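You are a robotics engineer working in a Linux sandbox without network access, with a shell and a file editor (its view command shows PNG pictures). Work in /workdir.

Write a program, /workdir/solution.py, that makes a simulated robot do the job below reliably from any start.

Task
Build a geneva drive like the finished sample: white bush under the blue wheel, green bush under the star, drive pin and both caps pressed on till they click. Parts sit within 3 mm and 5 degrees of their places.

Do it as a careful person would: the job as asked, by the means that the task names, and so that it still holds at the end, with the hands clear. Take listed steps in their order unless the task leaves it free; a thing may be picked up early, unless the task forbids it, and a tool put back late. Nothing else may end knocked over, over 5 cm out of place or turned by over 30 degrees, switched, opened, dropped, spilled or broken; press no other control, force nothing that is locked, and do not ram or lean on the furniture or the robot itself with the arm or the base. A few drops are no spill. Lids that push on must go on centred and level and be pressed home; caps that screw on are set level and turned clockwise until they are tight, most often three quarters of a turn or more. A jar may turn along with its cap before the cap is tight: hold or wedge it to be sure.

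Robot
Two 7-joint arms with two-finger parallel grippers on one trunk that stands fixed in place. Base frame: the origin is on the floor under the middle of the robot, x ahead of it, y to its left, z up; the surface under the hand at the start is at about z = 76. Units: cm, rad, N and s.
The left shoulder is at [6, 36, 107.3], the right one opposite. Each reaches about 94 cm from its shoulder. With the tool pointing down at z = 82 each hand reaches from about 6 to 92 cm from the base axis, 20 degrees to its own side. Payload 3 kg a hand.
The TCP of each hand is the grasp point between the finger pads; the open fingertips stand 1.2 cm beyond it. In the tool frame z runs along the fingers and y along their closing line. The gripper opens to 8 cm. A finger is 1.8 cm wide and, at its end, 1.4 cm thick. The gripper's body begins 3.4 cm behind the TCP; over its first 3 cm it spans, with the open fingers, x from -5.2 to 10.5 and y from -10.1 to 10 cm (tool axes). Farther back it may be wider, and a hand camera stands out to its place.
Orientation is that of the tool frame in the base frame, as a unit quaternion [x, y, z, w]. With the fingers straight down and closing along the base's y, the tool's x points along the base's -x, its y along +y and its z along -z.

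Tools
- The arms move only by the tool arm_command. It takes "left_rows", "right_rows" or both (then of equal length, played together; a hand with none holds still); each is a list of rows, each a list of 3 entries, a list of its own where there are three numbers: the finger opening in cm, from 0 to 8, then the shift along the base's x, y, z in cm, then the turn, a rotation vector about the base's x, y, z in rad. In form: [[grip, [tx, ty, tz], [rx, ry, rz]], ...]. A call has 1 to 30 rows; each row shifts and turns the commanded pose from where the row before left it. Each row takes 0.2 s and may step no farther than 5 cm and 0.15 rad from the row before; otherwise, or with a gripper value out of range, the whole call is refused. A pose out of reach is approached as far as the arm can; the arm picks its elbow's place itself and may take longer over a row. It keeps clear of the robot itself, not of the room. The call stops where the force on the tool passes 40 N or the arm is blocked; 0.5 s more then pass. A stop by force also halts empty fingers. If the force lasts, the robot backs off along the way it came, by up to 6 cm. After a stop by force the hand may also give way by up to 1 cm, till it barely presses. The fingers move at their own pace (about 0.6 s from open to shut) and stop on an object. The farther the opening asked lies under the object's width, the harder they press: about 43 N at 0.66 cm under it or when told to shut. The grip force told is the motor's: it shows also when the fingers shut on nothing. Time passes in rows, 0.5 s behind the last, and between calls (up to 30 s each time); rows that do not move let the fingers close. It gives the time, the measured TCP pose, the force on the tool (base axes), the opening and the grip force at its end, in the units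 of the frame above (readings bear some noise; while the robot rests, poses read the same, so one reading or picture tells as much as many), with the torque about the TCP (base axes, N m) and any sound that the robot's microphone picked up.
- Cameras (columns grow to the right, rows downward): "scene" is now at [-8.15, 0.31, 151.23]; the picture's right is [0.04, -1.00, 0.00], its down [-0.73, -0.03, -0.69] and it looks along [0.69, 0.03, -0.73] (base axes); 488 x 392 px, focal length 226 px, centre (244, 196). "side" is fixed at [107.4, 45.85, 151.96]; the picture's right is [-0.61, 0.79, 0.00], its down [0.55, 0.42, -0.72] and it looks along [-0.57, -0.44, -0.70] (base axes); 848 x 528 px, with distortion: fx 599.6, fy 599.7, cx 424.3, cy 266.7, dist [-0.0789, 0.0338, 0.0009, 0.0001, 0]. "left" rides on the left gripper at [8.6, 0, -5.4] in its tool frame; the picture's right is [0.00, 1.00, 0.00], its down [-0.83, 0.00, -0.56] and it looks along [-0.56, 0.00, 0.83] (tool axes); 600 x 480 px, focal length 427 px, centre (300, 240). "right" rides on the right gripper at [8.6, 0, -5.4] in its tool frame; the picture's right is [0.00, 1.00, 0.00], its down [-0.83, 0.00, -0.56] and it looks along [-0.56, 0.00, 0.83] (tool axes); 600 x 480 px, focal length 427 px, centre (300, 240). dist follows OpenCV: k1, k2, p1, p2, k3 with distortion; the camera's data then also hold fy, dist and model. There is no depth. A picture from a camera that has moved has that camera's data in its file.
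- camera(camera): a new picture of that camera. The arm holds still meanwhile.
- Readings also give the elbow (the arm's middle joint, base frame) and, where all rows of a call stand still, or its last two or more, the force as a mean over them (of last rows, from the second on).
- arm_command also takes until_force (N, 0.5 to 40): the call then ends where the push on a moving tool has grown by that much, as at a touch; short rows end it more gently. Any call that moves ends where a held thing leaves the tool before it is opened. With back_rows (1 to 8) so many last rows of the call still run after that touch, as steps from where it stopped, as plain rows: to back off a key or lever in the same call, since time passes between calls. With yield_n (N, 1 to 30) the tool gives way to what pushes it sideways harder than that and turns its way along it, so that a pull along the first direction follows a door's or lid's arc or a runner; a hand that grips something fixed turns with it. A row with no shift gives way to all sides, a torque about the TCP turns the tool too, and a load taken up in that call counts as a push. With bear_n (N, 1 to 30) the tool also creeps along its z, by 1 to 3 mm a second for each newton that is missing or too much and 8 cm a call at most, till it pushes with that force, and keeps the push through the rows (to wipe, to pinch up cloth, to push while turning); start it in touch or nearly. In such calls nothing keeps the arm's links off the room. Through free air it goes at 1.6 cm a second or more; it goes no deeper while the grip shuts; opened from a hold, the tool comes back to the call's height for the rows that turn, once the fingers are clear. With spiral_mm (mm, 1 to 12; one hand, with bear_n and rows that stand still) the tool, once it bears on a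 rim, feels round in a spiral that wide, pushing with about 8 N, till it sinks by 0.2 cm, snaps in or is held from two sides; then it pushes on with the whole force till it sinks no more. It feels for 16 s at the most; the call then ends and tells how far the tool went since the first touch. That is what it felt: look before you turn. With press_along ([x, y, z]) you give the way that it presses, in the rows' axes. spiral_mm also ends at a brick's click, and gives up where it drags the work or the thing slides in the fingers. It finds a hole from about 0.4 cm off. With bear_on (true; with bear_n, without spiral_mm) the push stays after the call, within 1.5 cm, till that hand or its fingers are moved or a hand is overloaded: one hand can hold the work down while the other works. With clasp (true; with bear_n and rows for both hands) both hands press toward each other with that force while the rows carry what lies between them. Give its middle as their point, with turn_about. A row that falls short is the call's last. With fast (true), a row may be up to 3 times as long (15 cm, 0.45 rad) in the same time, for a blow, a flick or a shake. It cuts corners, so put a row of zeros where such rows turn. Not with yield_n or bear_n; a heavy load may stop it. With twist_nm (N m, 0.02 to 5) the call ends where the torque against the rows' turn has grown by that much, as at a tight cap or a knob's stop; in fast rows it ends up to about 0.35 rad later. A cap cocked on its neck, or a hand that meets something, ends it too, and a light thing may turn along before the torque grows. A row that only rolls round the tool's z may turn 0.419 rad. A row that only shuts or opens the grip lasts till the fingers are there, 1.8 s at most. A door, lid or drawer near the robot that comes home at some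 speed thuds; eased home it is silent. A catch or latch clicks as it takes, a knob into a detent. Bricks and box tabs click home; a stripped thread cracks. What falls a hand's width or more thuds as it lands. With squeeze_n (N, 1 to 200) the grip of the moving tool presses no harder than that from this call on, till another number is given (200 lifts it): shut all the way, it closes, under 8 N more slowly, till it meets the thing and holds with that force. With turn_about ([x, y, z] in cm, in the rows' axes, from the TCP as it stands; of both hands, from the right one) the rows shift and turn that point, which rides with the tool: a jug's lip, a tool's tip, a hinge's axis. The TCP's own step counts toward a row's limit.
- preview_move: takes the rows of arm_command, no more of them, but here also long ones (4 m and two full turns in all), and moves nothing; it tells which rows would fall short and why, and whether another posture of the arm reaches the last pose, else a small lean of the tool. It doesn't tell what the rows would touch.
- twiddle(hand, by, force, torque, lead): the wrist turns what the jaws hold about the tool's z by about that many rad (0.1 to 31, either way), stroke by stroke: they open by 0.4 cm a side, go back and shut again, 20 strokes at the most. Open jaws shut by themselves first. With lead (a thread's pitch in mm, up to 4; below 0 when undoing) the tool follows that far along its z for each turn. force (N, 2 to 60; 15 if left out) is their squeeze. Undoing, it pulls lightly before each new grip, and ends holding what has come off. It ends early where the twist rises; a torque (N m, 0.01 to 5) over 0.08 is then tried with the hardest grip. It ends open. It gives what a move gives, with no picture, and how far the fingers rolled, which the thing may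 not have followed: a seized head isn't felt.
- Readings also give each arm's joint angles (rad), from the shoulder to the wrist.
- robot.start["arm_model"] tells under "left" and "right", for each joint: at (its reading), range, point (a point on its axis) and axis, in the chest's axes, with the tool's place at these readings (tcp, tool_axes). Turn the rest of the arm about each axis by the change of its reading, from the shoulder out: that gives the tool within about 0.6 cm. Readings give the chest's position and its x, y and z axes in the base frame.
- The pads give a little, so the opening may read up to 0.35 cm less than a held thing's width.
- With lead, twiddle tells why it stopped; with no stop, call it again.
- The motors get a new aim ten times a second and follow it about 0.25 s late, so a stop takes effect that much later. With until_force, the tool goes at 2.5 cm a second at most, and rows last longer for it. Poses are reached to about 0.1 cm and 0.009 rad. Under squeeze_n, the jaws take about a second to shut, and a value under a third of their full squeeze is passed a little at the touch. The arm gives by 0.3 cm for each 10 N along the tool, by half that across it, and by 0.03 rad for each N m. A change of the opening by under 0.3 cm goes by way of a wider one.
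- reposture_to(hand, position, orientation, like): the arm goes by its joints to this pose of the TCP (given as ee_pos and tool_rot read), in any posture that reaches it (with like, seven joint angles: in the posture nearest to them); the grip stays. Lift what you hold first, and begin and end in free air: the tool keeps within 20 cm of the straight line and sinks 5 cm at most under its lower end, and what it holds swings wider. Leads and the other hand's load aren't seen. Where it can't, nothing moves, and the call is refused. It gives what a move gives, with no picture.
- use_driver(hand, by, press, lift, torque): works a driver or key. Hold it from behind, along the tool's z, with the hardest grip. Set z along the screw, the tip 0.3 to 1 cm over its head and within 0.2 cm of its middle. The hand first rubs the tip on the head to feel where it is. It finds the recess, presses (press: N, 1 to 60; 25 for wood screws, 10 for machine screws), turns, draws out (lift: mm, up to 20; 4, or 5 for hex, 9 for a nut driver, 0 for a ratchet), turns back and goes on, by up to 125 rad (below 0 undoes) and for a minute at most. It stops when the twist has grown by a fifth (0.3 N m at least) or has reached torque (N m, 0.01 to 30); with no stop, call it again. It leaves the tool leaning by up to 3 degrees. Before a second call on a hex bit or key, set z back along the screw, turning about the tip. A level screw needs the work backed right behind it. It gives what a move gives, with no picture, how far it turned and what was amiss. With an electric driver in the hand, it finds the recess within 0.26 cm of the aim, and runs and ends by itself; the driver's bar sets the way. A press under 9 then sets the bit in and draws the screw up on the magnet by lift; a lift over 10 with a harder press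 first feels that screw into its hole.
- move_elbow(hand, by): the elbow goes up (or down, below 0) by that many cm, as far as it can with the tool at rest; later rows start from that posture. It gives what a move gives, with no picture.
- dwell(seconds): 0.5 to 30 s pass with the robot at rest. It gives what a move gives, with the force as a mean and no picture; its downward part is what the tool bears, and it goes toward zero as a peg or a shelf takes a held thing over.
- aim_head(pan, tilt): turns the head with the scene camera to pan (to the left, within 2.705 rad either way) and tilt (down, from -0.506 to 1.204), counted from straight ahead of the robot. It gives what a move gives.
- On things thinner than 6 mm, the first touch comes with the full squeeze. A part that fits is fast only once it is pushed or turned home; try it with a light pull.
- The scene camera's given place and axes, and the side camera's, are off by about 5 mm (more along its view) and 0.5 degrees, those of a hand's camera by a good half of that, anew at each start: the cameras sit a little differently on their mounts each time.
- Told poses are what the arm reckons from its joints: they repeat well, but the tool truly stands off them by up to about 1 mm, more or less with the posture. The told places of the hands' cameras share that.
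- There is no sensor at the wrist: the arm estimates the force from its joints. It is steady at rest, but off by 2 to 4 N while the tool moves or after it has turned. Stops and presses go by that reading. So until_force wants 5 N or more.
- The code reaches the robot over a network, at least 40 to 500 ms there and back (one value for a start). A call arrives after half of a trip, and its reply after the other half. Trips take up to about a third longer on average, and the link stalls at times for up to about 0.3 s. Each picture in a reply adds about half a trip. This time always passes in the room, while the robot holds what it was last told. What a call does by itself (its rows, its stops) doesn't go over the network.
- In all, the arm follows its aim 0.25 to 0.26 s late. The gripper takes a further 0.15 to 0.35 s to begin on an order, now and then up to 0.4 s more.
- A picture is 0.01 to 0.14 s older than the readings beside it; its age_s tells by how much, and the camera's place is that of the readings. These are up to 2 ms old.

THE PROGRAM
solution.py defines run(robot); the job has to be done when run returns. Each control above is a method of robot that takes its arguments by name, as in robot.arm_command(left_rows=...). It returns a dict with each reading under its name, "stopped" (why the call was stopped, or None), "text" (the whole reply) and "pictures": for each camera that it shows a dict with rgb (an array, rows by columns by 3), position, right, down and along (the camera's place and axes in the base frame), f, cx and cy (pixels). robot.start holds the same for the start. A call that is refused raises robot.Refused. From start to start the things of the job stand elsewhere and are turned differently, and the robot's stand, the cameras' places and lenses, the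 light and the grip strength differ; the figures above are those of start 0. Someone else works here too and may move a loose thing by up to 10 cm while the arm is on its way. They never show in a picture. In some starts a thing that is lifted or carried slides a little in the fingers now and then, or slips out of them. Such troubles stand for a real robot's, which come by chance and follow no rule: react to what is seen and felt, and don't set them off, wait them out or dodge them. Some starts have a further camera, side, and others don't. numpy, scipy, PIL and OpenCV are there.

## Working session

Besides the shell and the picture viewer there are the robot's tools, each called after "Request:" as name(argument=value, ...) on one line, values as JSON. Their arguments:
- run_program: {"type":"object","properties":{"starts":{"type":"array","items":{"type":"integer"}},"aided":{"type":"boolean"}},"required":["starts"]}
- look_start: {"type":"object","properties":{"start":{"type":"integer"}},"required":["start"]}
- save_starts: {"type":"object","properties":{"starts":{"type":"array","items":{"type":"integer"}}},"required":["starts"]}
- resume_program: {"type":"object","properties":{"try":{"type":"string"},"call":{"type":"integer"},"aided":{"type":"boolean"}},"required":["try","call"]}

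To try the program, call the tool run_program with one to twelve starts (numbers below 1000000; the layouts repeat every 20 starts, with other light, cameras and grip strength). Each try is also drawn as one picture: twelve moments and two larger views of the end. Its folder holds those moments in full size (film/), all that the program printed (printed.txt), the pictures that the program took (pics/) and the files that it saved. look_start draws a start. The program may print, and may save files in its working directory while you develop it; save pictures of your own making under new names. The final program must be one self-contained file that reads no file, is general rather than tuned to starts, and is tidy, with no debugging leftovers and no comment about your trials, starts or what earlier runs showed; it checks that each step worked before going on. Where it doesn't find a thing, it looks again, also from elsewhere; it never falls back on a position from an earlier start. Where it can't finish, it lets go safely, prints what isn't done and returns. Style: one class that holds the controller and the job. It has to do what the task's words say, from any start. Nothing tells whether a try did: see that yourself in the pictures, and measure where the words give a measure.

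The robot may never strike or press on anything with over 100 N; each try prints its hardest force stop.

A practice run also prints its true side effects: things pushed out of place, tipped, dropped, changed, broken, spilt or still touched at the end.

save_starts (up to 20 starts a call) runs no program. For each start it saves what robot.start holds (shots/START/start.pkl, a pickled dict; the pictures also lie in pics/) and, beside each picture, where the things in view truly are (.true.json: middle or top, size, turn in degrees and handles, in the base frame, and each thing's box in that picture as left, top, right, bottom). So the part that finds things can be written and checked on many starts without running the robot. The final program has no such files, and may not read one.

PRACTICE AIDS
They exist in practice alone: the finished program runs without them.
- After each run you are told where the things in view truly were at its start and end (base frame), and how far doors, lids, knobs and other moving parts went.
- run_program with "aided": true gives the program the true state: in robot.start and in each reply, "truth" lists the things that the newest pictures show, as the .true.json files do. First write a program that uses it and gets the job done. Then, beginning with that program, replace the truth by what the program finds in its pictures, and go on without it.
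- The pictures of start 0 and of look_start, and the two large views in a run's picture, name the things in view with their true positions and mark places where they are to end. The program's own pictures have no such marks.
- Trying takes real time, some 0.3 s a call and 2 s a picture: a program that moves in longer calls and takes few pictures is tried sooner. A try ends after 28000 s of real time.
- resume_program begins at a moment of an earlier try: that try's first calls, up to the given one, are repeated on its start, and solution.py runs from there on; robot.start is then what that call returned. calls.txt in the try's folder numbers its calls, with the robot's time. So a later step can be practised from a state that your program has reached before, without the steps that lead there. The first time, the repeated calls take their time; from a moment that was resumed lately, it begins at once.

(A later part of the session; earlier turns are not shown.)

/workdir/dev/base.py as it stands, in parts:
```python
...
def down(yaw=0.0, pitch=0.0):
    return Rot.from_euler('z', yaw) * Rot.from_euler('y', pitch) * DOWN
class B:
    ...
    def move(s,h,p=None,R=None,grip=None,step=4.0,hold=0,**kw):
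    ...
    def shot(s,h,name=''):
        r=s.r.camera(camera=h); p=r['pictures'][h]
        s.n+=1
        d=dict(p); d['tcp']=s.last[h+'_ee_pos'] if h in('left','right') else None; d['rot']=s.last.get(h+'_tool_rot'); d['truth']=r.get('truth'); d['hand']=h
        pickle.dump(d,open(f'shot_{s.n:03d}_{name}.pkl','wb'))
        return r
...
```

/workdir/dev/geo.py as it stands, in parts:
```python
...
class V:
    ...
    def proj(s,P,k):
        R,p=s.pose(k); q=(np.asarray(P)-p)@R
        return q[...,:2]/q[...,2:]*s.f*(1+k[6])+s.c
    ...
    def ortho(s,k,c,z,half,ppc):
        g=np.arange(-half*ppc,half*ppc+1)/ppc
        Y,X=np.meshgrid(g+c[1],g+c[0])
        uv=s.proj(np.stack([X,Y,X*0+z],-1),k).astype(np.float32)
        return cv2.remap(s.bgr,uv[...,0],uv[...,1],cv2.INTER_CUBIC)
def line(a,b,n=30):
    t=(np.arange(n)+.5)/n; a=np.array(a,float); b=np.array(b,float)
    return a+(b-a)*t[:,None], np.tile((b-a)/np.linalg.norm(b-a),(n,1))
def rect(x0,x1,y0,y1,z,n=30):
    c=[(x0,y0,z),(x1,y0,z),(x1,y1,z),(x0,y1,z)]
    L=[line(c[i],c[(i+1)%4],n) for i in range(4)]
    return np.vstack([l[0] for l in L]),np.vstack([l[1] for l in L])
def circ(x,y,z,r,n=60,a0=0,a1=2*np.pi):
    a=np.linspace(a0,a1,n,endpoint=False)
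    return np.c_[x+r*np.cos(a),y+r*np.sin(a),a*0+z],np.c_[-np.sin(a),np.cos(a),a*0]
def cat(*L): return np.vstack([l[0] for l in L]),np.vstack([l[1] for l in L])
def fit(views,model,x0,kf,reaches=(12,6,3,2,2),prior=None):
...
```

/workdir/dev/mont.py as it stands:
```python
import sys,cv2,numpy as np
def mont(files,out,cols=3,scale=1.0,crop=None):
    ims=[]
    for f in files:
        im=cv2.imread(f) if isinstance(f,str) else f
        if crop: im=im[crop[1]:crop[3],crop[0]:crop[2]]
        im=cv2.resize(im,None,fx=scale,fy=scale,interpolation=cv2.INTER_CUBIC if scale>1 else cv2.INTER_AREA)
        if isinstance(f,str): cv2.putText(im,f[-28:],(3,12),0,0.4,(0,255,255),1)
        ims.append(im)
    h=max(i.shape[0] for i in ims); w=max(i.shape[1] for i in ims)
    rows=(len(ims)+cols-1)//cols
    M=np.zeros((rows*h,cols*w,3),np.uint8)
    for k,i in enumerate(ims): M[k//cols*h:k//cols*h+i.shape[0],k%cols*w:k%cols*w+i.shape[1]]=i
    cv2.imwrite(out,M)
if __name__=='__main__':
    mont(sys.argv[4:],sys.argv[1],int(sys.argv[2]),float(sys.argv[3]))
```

```bash
cd /workdir/dev; cat > g2.py <<'E'
from geo import *
from mont import mont
np.set_printoptions(precision=3,suppress=True,linewidth=150)
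P='../runs/002_start0/pics/'
k=np.load('kl.npy')
vs=[V(P+f'{i:03d}_left.png') for i in (2,4,7,9,14,16)]
def grid(im,ppc):
    im=im.copy(); h=im.shape[0]//2
    for i in range(-20,21):
        for j in range(-20,21): cv2.circle(im,(h+int(i*ppc),h+int(j*ppc)),1,(255,255,255) if i and j else (0,255,0),-1)
    return im
vr=[V(P+f'{i:03d}_right.png') for i in (36,38,40,43)]
def model(x,j):
    cx,cy,yaw,z1,r1,z3,rh,rp,rph=x[7:16]
    v=vr[j]; a=np.arctan2(cy-v.p[1],cx-v.p[0]) if j else 0
    a=[0,0,1.2,-1.2][j]
    return cat(circ(cx,cy,z1,4.5,60,a-1.6,a+1.6) if j else circ(cx,cy,z1,4.5),circ(cx,cy,78.9,rh,30),circ(cx+rp*np.cos(yaw),cy+rp*np.sin(yaw),z1,rph,30))
x,per=fit(vr,model,[0]*7+[56.4,-10.9,np.radians(-16),76.6,4.5,78.9,.36,3.5,.42],lambda x:x[:7],prior=lambda x:[x[6]*1e5,x[11]-4.5,x[12]-78.9],reaches=(10,8,6,4,3,2,2))
print(x,per); kr=x[:7]; np.save('kr.npy',kr)
s=V(P+'047_right.png')
mont([grid(vs[1].ortho(k,[71.5,49],80.6,7,60),60),grid(vs[1].ortho(k,[71.5,56],80.6,7,60),60),grid(vr[0].ortho(kr,x[7:9],77.7,5,84),84),grid(s.ortho(kr,[74.5,-9.7],76.6,7,60),60)],'m.png',2)
E
python3 g2.py
```

```text
[  0.012   0.033  -0.034  -0.276   0.26   -0.296   0.     56.43  -10.849  -0.221  76.663   4.5    78.9     0.398   3.471   0.411] [0.49, 0.69, 0.11, 0.13]
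```

View /workdir/dev/m.png

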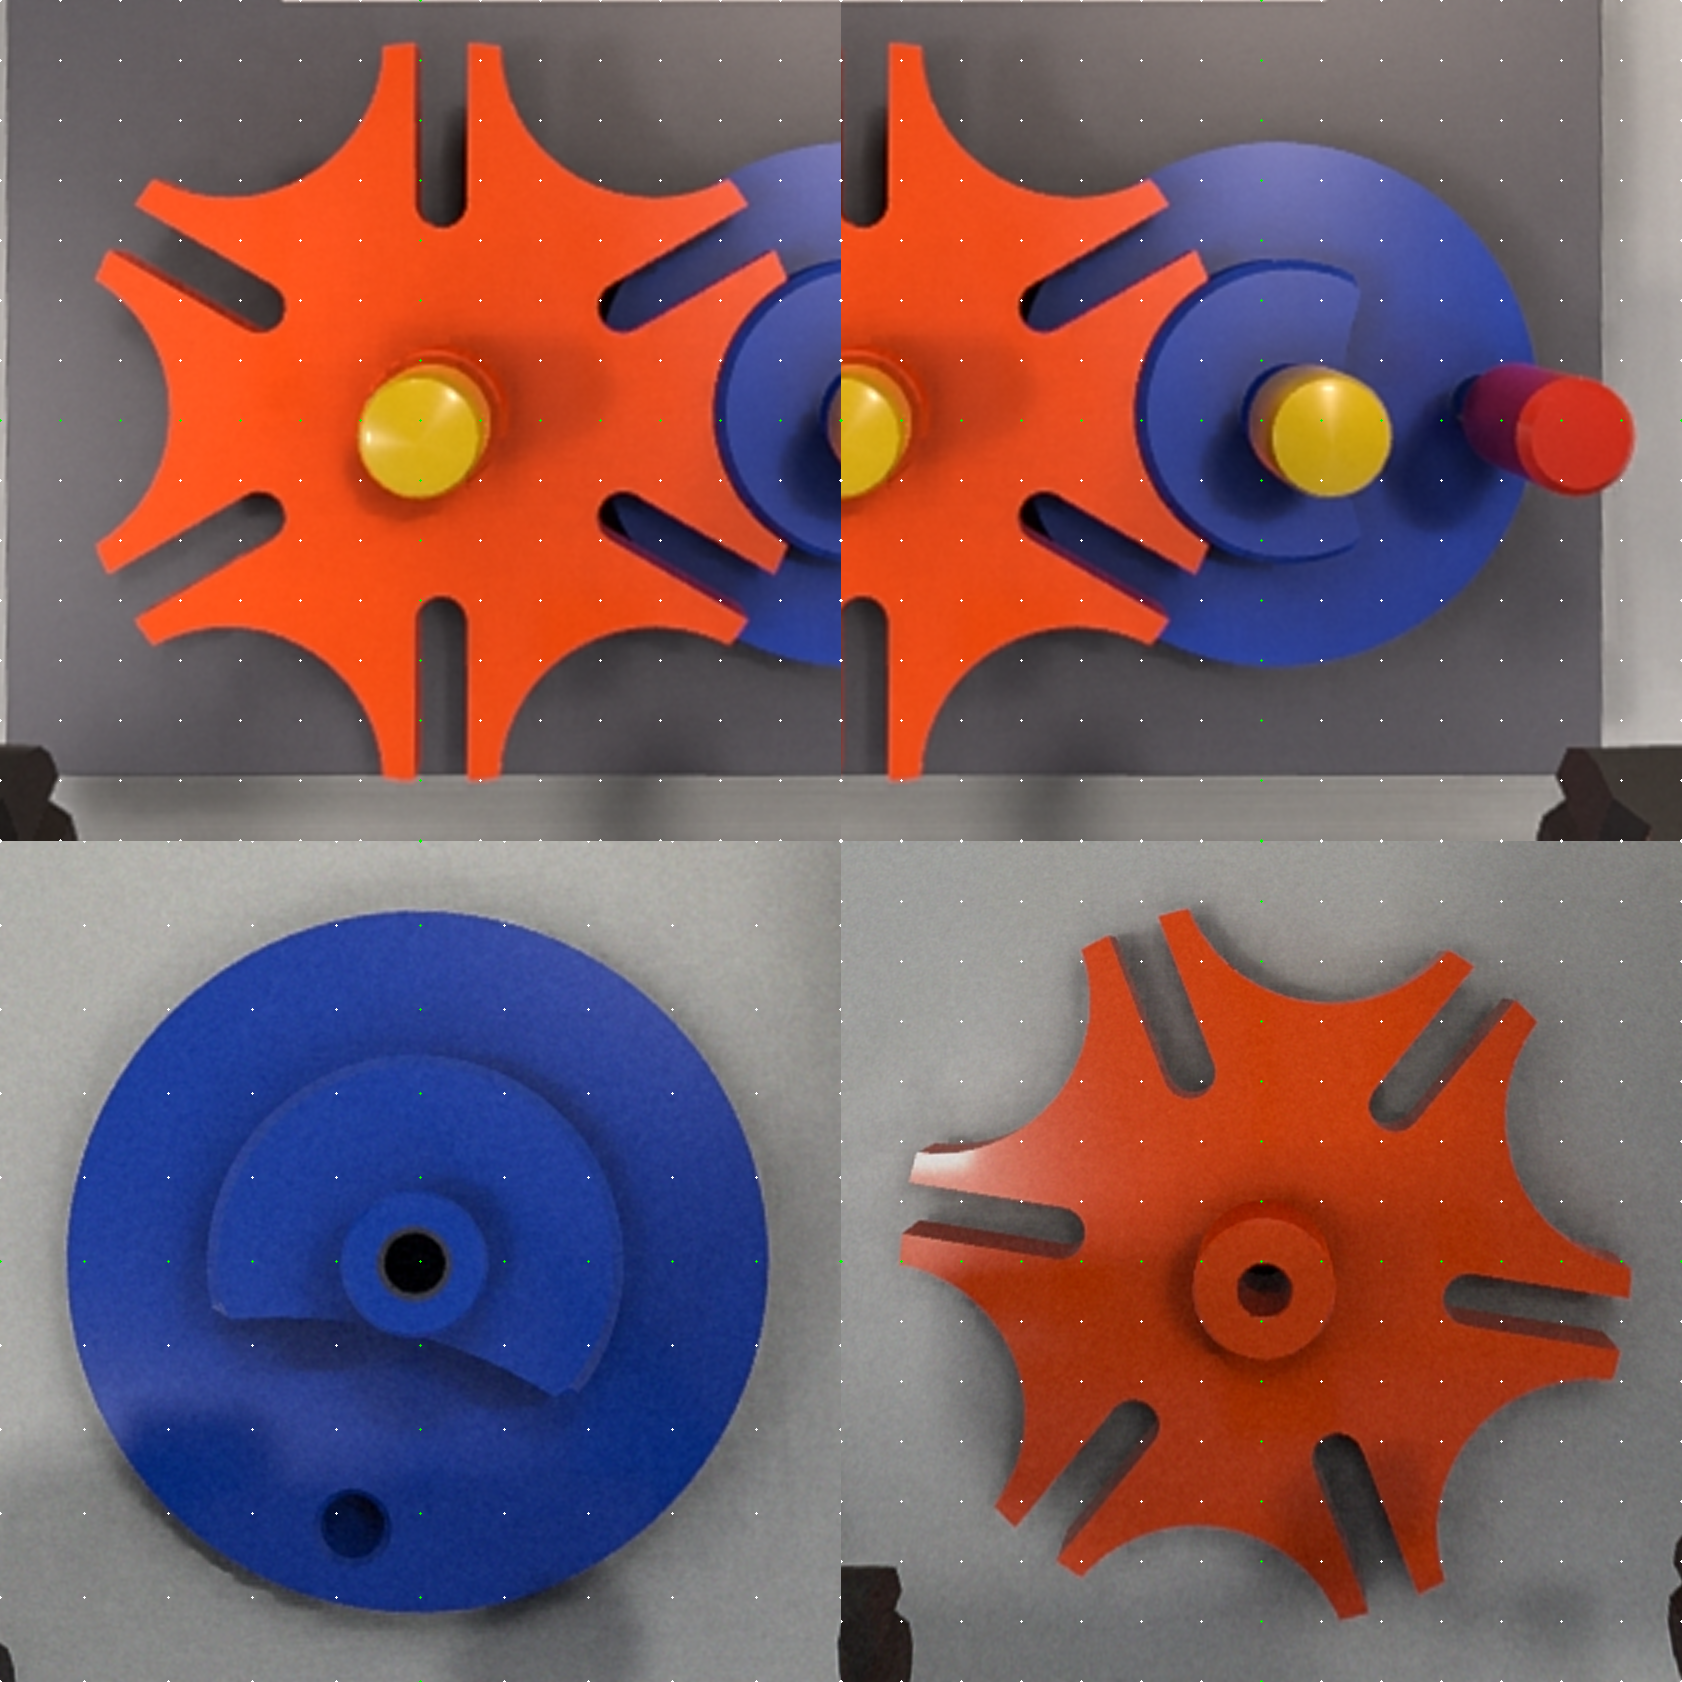

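```bash
cd /workdir/dev; cat > g3.py <<'E'
from geo import *
from mont import mont
np.set_printoptions(precision=3,suppress=True,linewidth=150)
P='../runs/002_start0/pics/'
k=np.load('kl.npy')
vs=[V(P+f'{i:03d}_left.png') for i in (2,4,7,9,14,16)]
def star(cx,cy,z,yaw,ra,hw,rs,rt,D=7.0):
    L=[circ(0,D,0,ra,14,-np.pi/2-.9,-np.pi/2+1.0),line((3.6,hw,0),(5.9,hw,0),5),line((3.6,-hw,0),(5.9,-hw,0),5),circ(rs,0,0,hw,6,np.pi/2+.3,1.5*np.pi),circ(0,0,0,rt,3,.09,.16),circ(0,0,0,rt,3,-.14,-.07)]
    p,t=cat(*L); o=[]
    for i in range(6):
        R=Rot.from_euler('z',yaw+i*np.pi/3); o.append((R.apply(p)+[cx,cy,z],R.apply(t)))
    return cat(*o)
B=np.array([70.5187,51.8996,78.0578])
x,per=fit(vs,lambda x,j:star(*x),[71.4,49.4,80.6,0,2.5,.43,3.5,6.06,7.0],lambda x:k,reaches=(6,4,2,1.5,1.5)); print('star',x[:3]-B,x[3:],per)
def arcfit(name,x0,a0=0,a1=2*np.pi,vv=vs,reaches=(5,3,2,1.5,1.5)):
    x,per=fit(vv,lambda x,j:circ(*x,60,a0,a1),x0,lambda x:k,reaches=reaches); print(name,x[:3]-B,x[3:],per); return x
xs=[arcfit('disc',[71.5,56.4,79.7,4.5],-.3,3.4),
arcfit('lock top',[71.5,56.4,80.8,2.35],2.8,6.6),
arcfit('cap1',[71.5,49.4,83.5,.85]),
arcfit('cap2',[71.5,56.4,83.5,.85]),
arcfit('pin',[71.5,59.9,83.7,.75])]
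ims=[]
for v in vs[3:]+[V(P+'011_left.png'),V(P+'018_left.png')]:
    im=cv2.resize(v.bgr,None,fx=3,fy=3,interpolation=cv2.INTER_CUBIC)
    for x in xs:
        for u in v.proj(circ(*x)[0],k): cv2.circle(im,tuple(int(a) for a in np.round(u*3+1)),1,(0,255,0),-1)
    c=(v.proj([71.5,56.4,81],k)*3).astype(int)
    ims.append(im[max(0,c[1]-330):c[1]+330,c[0]-330:c[0]+330])
mont(ims,'m.png',3)
vb=[V(P+f'{i:03d}_left.png') for i in (27,30)]
x,per=fit(vb,lambda x,j:rect(x[0]-8,x[0]+8,x[1]-11,x[1]+11,x[2]),[70,12,78],lambda x:k); print('board',x,per); B=x
arcfit('shaft',[71,9.45,83,.25],vv=vb);arcfit('shaft',[71,16.45,83,.25],vv=vb)
E
python3 g3.py
```

```text
star [ 0.803 -2.506  2.878] [-0.     2.544  0.424  3.455  6.079  7.005] [0.1, 0.09, 0.17, 0.25, 0.17, 0.15]
disc [0.804 4.504 1.85 ] [4.516] [0.08, 0.09, 0.11, 0.34, 0.17, 0.16]
lock top [0.776 4.367 2.887] [2.424] [0.34, 0.33, 0.36, 0.39, 0.13, 0.32]
cap1 [ 0.812 -2.519  5.489] [0.844] [0.11, 0.09, 0.24, 0.32, 0.18, 0.28]
cap2 [0.799 4.506 5.506] [0.846] [0.12, 0.14, 0.12, 0.14, 0.13, 0.18]
pin [0.793 8.004 5.472] [0.847] [0.19, 0.21, 0.1, 0.43, 0.34, 0.32]
board [70.02  11.928 78.042] [0.39, 0.11]
shaft [-123.8     29.088  133.498] [-3.403] [nan, 0.08]
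shaft [0.78  4.47  5.007] [0.288] [0.12, 0.42]
numpy/_core/fromnumeric.py:3860: RuntimeWarning: Mean of empty slice.
  return _methods._mean(a, axis=axis, dtype=dtype,
numpy/_core/_methods.py:144: RuntimeWarning: invalid value encountered in scalar divide
  ret = ret.dtype.type(ret / rcount)
```

View /workdir/dev/m.png

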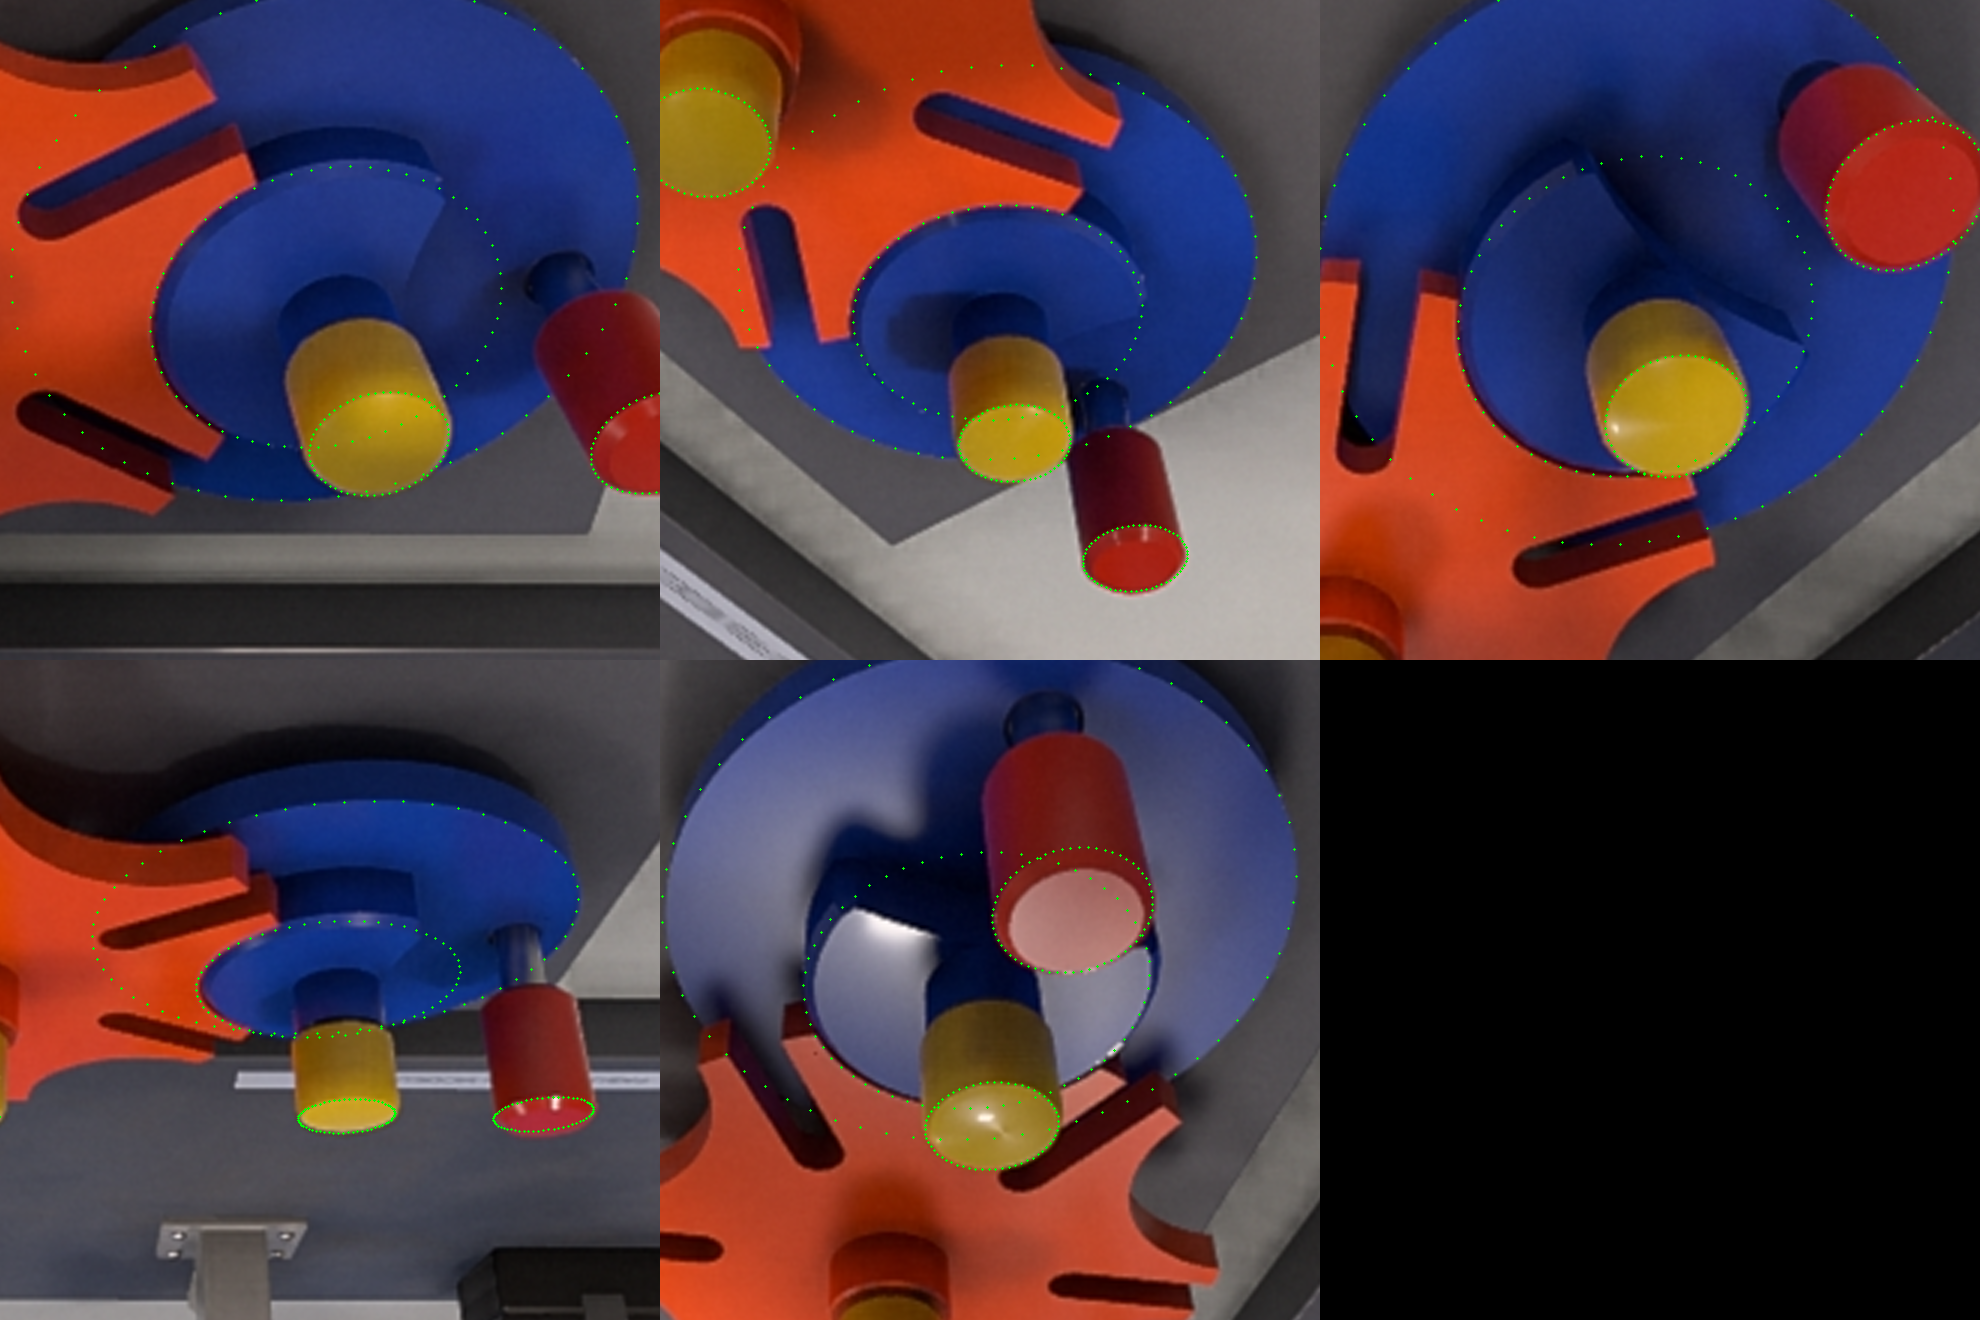

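```bash
cd /workdir; cat dev/base.py > solution.py; cat >> solution.py <<'E'
def run(robot):
    b=B(robot)
    def tr(name,k=0,t=None):
        L=[x for x in (t or b.last['truth']) if x['name']==name]
        return L[k] if len(L)>k else None
    def log(h,tag):
        l=b.last
        extra={k:v for k,v in l.items() if not k.startswith(('left','right','chest','head','text','truth','pictures','stopped')) and k!='t'}
        print(tag,l['t'],l[h+'_ee_pos'],l[h+'_tool_rot'],'F',l[h+'_ft_force'],'T',l[h+'_torque'],'w',l[h+'_gripper_width'],l[h+'_gripper_force'],l['stopped'],extra)
    T0=robot.start['truth']
    bd=np.array(tr('geneva drive board')['centre'][:2])
    for i in range(6):
        b.last=robot.arm_command(left_rows=[[8,[0.02,0,0],[0,0,0]]]); log('left','small')
    for i in range(3):
        b.last=robot.arm_command(left_rows=[[8,[0.0,0,0],[0,0,0]]]); log('left','zero')
    for sgn in (1,-1,1,-1):
        b.last=robot.arm_command(left_rows=[[8,[3*sgn,0,0],[0,0,0]]]*2); log('left','big')
        b.last=robot.arm_command(left_rows=[[8,[0.0,0,0],[0,0,0]]]*3); log('left','zero')
    home={'left':[45,38,102],'right':[45,-38,102]}
    for h in home: b.move(h,home[h])
    W=bd+[.8,4.5]; S=bd+[.8,-2.5]; Pn=bd+[.8,8]
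    jobs=[('short bush',0,'left',1.35,W,79.9,83,None),('drive wheel',0,'right',3.15,W,82.25,83,(90,360)),('long bush',0,'left',1.9,S,80.2,83,None),('star wheel',0,'right',2.15,S,82.25,83,(30,60)),
          ('drive pin',0,'left',3.6,Pn,None,79.85,None),('shaft cap',0,'left',1.35,W,None,83,None),('shaft cap',1,'left',1.35,S,None,83,None)]
    prev=None
    for name,k,h,gz,tgt,zend,ztop,sym in jobs:
        if prev and prev!=h: b.move(prev,home[prev],down())
        prev=h
        o=tr(name,k,T0); c=np.array(o['centre'][:2])
        yaw1=-np.pi/2 if h=='left' else np.pi/2; yaw0=0
        if sym:
            d=np.radians((sym[0]-o['yaw']+sym[1]/2)%sym[1]-sym[1]/2); yaw0=0.5-d/2; yaw1=yaw0+d
        b.move(h,[*c,92],down(yaw0),grip=4)
        b.move(h,[*c,76+gz+4],down(yaw0),hold=2); r=b.shot(h,'pre'); 
        o=min([x for x in r['truth'] if x['name']==name],key=lambda x:np.linalg.norm(x['centre'][:2]-c)); print('##',o); c=np.array(o['centre'][:2])
        b.move(h,[*c,76+gz],down(yaw0),step=1,hold=1); log(h,'at')
        b.move(h,[*c,76+gz],down(yaw0),step=1,hold=1); log(h,'at')
        b.move(h,grip=0,hold=3); log(h,'grip'); r=b.shot(h,'grip')
        b.move(h,[*c,ztop+gz+5],step=2); log(h,'lift')
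        b.move(h,[*tgt,ztop+gz+5],down(yaw1),step=2)
        b.move(h,[*tgt,ztop+gz+.5],down(yaw1),step=2,hold=1)
        b.move(h,[*tgt,ztop+gz+.5],down(yaw1),step=2,hold=1); log(h,'over'); r=b.shot(h,'over'); print([x for x in r['truth'] if x['name']==name])
        if zend:
            z=ztop+gz+.5
            while z>zend:
                z=max(zend,z-0.8)
                b.move(h,[*tgt,z],down(yaw1),step=.2,hold=2,until_force=8); log(h,' dn')
                if b.last['stopped']: print(b.last['text']); break
        else:
            f0=b.last[h+'_ft_force'][2]
            for i in range(22):
                b.last=robot.arm_command(**{h+'_rows':[[0,[0,0,-.12],[0,0,0]]]+[[0,[0,0,0],[0,0,0]]]*2}); log(h,' dn')
                if b.last['stopped'] or abs(b.last[h+'_ft_force'][2]-f0)>30: print(b.last['text']); break
        r=b.shot(h,'in'); print([x for x in r['truth'] if x['name']==name])
        b.move(h,grip=3.2,hold=3)
        b.move(h,[*tgt,90],step=2,hold=2); r=b.shot(h,'done'); print([x for x in r['truth'] if x['name']==name])
    b.move(prev,home[prev],down())
E
```

```text
(no output)
```

Request:
run_program(starts=[2], aided=true)

```text
start 2: the program ran to its end; ended at 369 s after 227 calls; force stops 0; side effects: none; picture: runs/003_start2/film.png
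truly, at the start (base frame, cm): short bush middle [52.0, 1.9, 76.5], turned 149.0 degrees; long bush middle [45.9, 0.8, 77.0], turned 76.0 degrees; drive wheel middle [53.4, -20.1, 77.5], turned 34.0 degrees; star wheel middle [67.6, -16.4, 77.0], turned 91.0 degrees; drive pin middle [57.0, 22.8, 78.2], turned -93.0 degrees; shaft cap middle [52.0, 7.4, 76.7], turned -15.0 degrees; shaft cap middle [68.8, 16.6, 76.7], turned -11.0 degrees; pin rest middle [71.0, 22.0, 76.7], turned -90.0 degrees; finished geneva sample middle [65.5, 42.0, 79.8], turned -90.0 degrees; geneva drive board middle [65.0, 2.0, 79.5], turned -90.0 degrees
truly, at the end (base frame, cm): short bush middle [65.8, 6.5, 78.6], turned 56.0 degrees; long bush middle [65.8, -0.5, 79.1], turned -13.0 degrees; drive wheel middle [65.8, 6.5, 80.5], turned 84.0 degrees; star wheel middle [65.8, -0.5, 81.0], turned 90.0 degrees; drive pin middle [66.1, 9.9, 81.4], turned 175.0 degrees; shaft cap middle [65.8, 6.5, 82.9], turned -103.0 degrees; shaft cap middle [65.8, -0.5, 82.9], turned -101.0 degrees; finished geneva sample middle [65.5, 42.0, 79.8], turned -90.0 degrees; pin rest middle [71.0, 22.0, 76.7], turned -90.0 degrees; brake lever middle [86.0, 33.6, 90.0], turned to 0.0 degrees (shut 0.0, open -35.0)
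truly, parts that move: brake lever turns from 0 (shut) to -35 (open) degrees: 0 at the start, 0 to 0 on the way, 0 at the end
dn 337.5 [65.81, -0.56, 84.03] [0.709, 0.705, 0.0, -0.003] F [0.7, 1.4, -0.8] T [-0.04, 0.19, -0.02] w 1.74 24.9 None {}
 dn 339.0 [65.8, -0.57, 83.94] [0.709, 0.705, 0.0, -0.003] F [0.8, 1.4, -0.4] T [-0.04, 0.2, -0.05] w 1.74 24.6 None {}
 dn 340.4 [65.81, -0.56, 83.81] [0.709, 0.705, 0.0, -0.003] F [0.8, 1.8, -0.7] T [-0.11, 0.22, -0.03] w 1.74 25.0 None {}
 dn 341.9 [65.78, -0.57, 83.71] [0.709, 0.705, 0.0, -0.003] F [0.9, 2.0, -0.8] T [-0.19, 0.28, -0.08] w 1.74 25.1 None {}
 dn 343.4 [65.81, -0.58, 83.61] [0.709, 0.705, 0.0, -0.003] F [0.5, 2.5, 0.3] T [-0.28, 0.23, -0.07] w 1.74 25.3 None {}
 dn 344.8 [65.82, -0.59, 83.6] [0.709, 0.705, 0.0, -0.003] F [0.0, 3.3, 2.7] T [-0.3, 0.24, -0.05] w 1.74 24.8 None {}
 dn 346.3 [65.82, -0.59, 83.6] [0.71, 0.705, 0.001, -0.002] F [-0.6, 2.6, 4.2] T [-0.33, 0.22, -0.05] w 1.74 24.8 None {}
 dn 347.7 [65.83, -0.6, 83.59] [0.709, 0.705, 0.001, -0.002] F [-1.8, 4.3, 6.3] T [-0.32, 0.24, -0.06] w 1.74 25.2 None {}
 dn 349.2 [65.83, -0.6, 83.58] [0.71, 0.705, 0.001, -0.002] F [-2.0, 3.4, 8.1] T [-0.33, 0.23, -0.06] w 1.74 24.9 None {}
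 dn 350.6 [65.78, -0.57, 83.48] [0.71, 0.705, 0.001, -0.002] F [-2.7, 4.0, 10.3] T [-0.27, 0.29, -0.07] w 1.74 25.7 None {'heard': 'snap'}
 dn 352.1 [65.78, -0.58, 83.47] [0.71, 0.705, 0.001, -0.001] F [-4.6, 5.1, 16.1] T [-0.19, 0.42, -0.08] w 1.74 24.9 None {}
 dn 353.6 [65.78, -0.58, 83.45] [0.709, 0.705, 0.001, -0.001] F [-3.4, 4.5, 14.8] T [-0.2, 0.31, -0.07] w 1.74 24.9 None {}
 dn 355.0 [65.79, -0.57, 83.44] [0.709, 0.705, 0.003, 0.001] F [-3.3, 4.5, 16.5] T [-0.2, 0.41, -0.12] w 1.74 24.7 None {}
 dn 356.5 [65.79, -0.58, 83.43] [0.709, 0.705, 0.001, 0.001] F [-4.1, 5.5, 19.2] T [-0.24, 0.46, -0.13] w 1.74 25.2 None {}
 dn 357.9 [65.79, -0.59, 83.33] [0.709, 0.705, 0.002, 0.001] F [-4.4, 5.1, 19.0] T [-0.2, 0.41, -0.07] w 1.74 25.6 None {}
 dn 359.4 [65.78, -0.61, 83.22] [0.71, 0.705, 0.002, 0.001] F [-5.0, 4.5, 19.6] T [-0.13, 0.34, -0.04] w 1.74 25.3 None {}
[{'name': 'shaft cap', 'centre': [65.8, 6.5, 82.9], 'size': [1.8, 1.8, 1.5], 'yaw': -103.0, 'tilt': 0, 'foot_top_z': [82.1, 83.6]}, {'name': 'shaft cap', 'centre': [65.8, -0.5, 82.9], 'size': [1.8, 1.8, 1.5], 'yaw': -101.0, 'tilt': 0, 'foot_top_z': [82.1, 83.6]}]
[{'name': 'shaft cap', 'centre': [65.8, 6.5, 82.9], 'size': [1.8, 1.8, 1.5], 'yaw': -103.0, 'tilt': 0, 'foot_top_z': [82.1, 83.6]}, {'name': 'shaft cap', 'centre': [65.8, -0.5, 82.9], 'size': [1.8, 1.8, 1.5], 'yaw': -101.0, 'tilt': 0, 'foot_top_z': [82.1, 83.6]}]
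```

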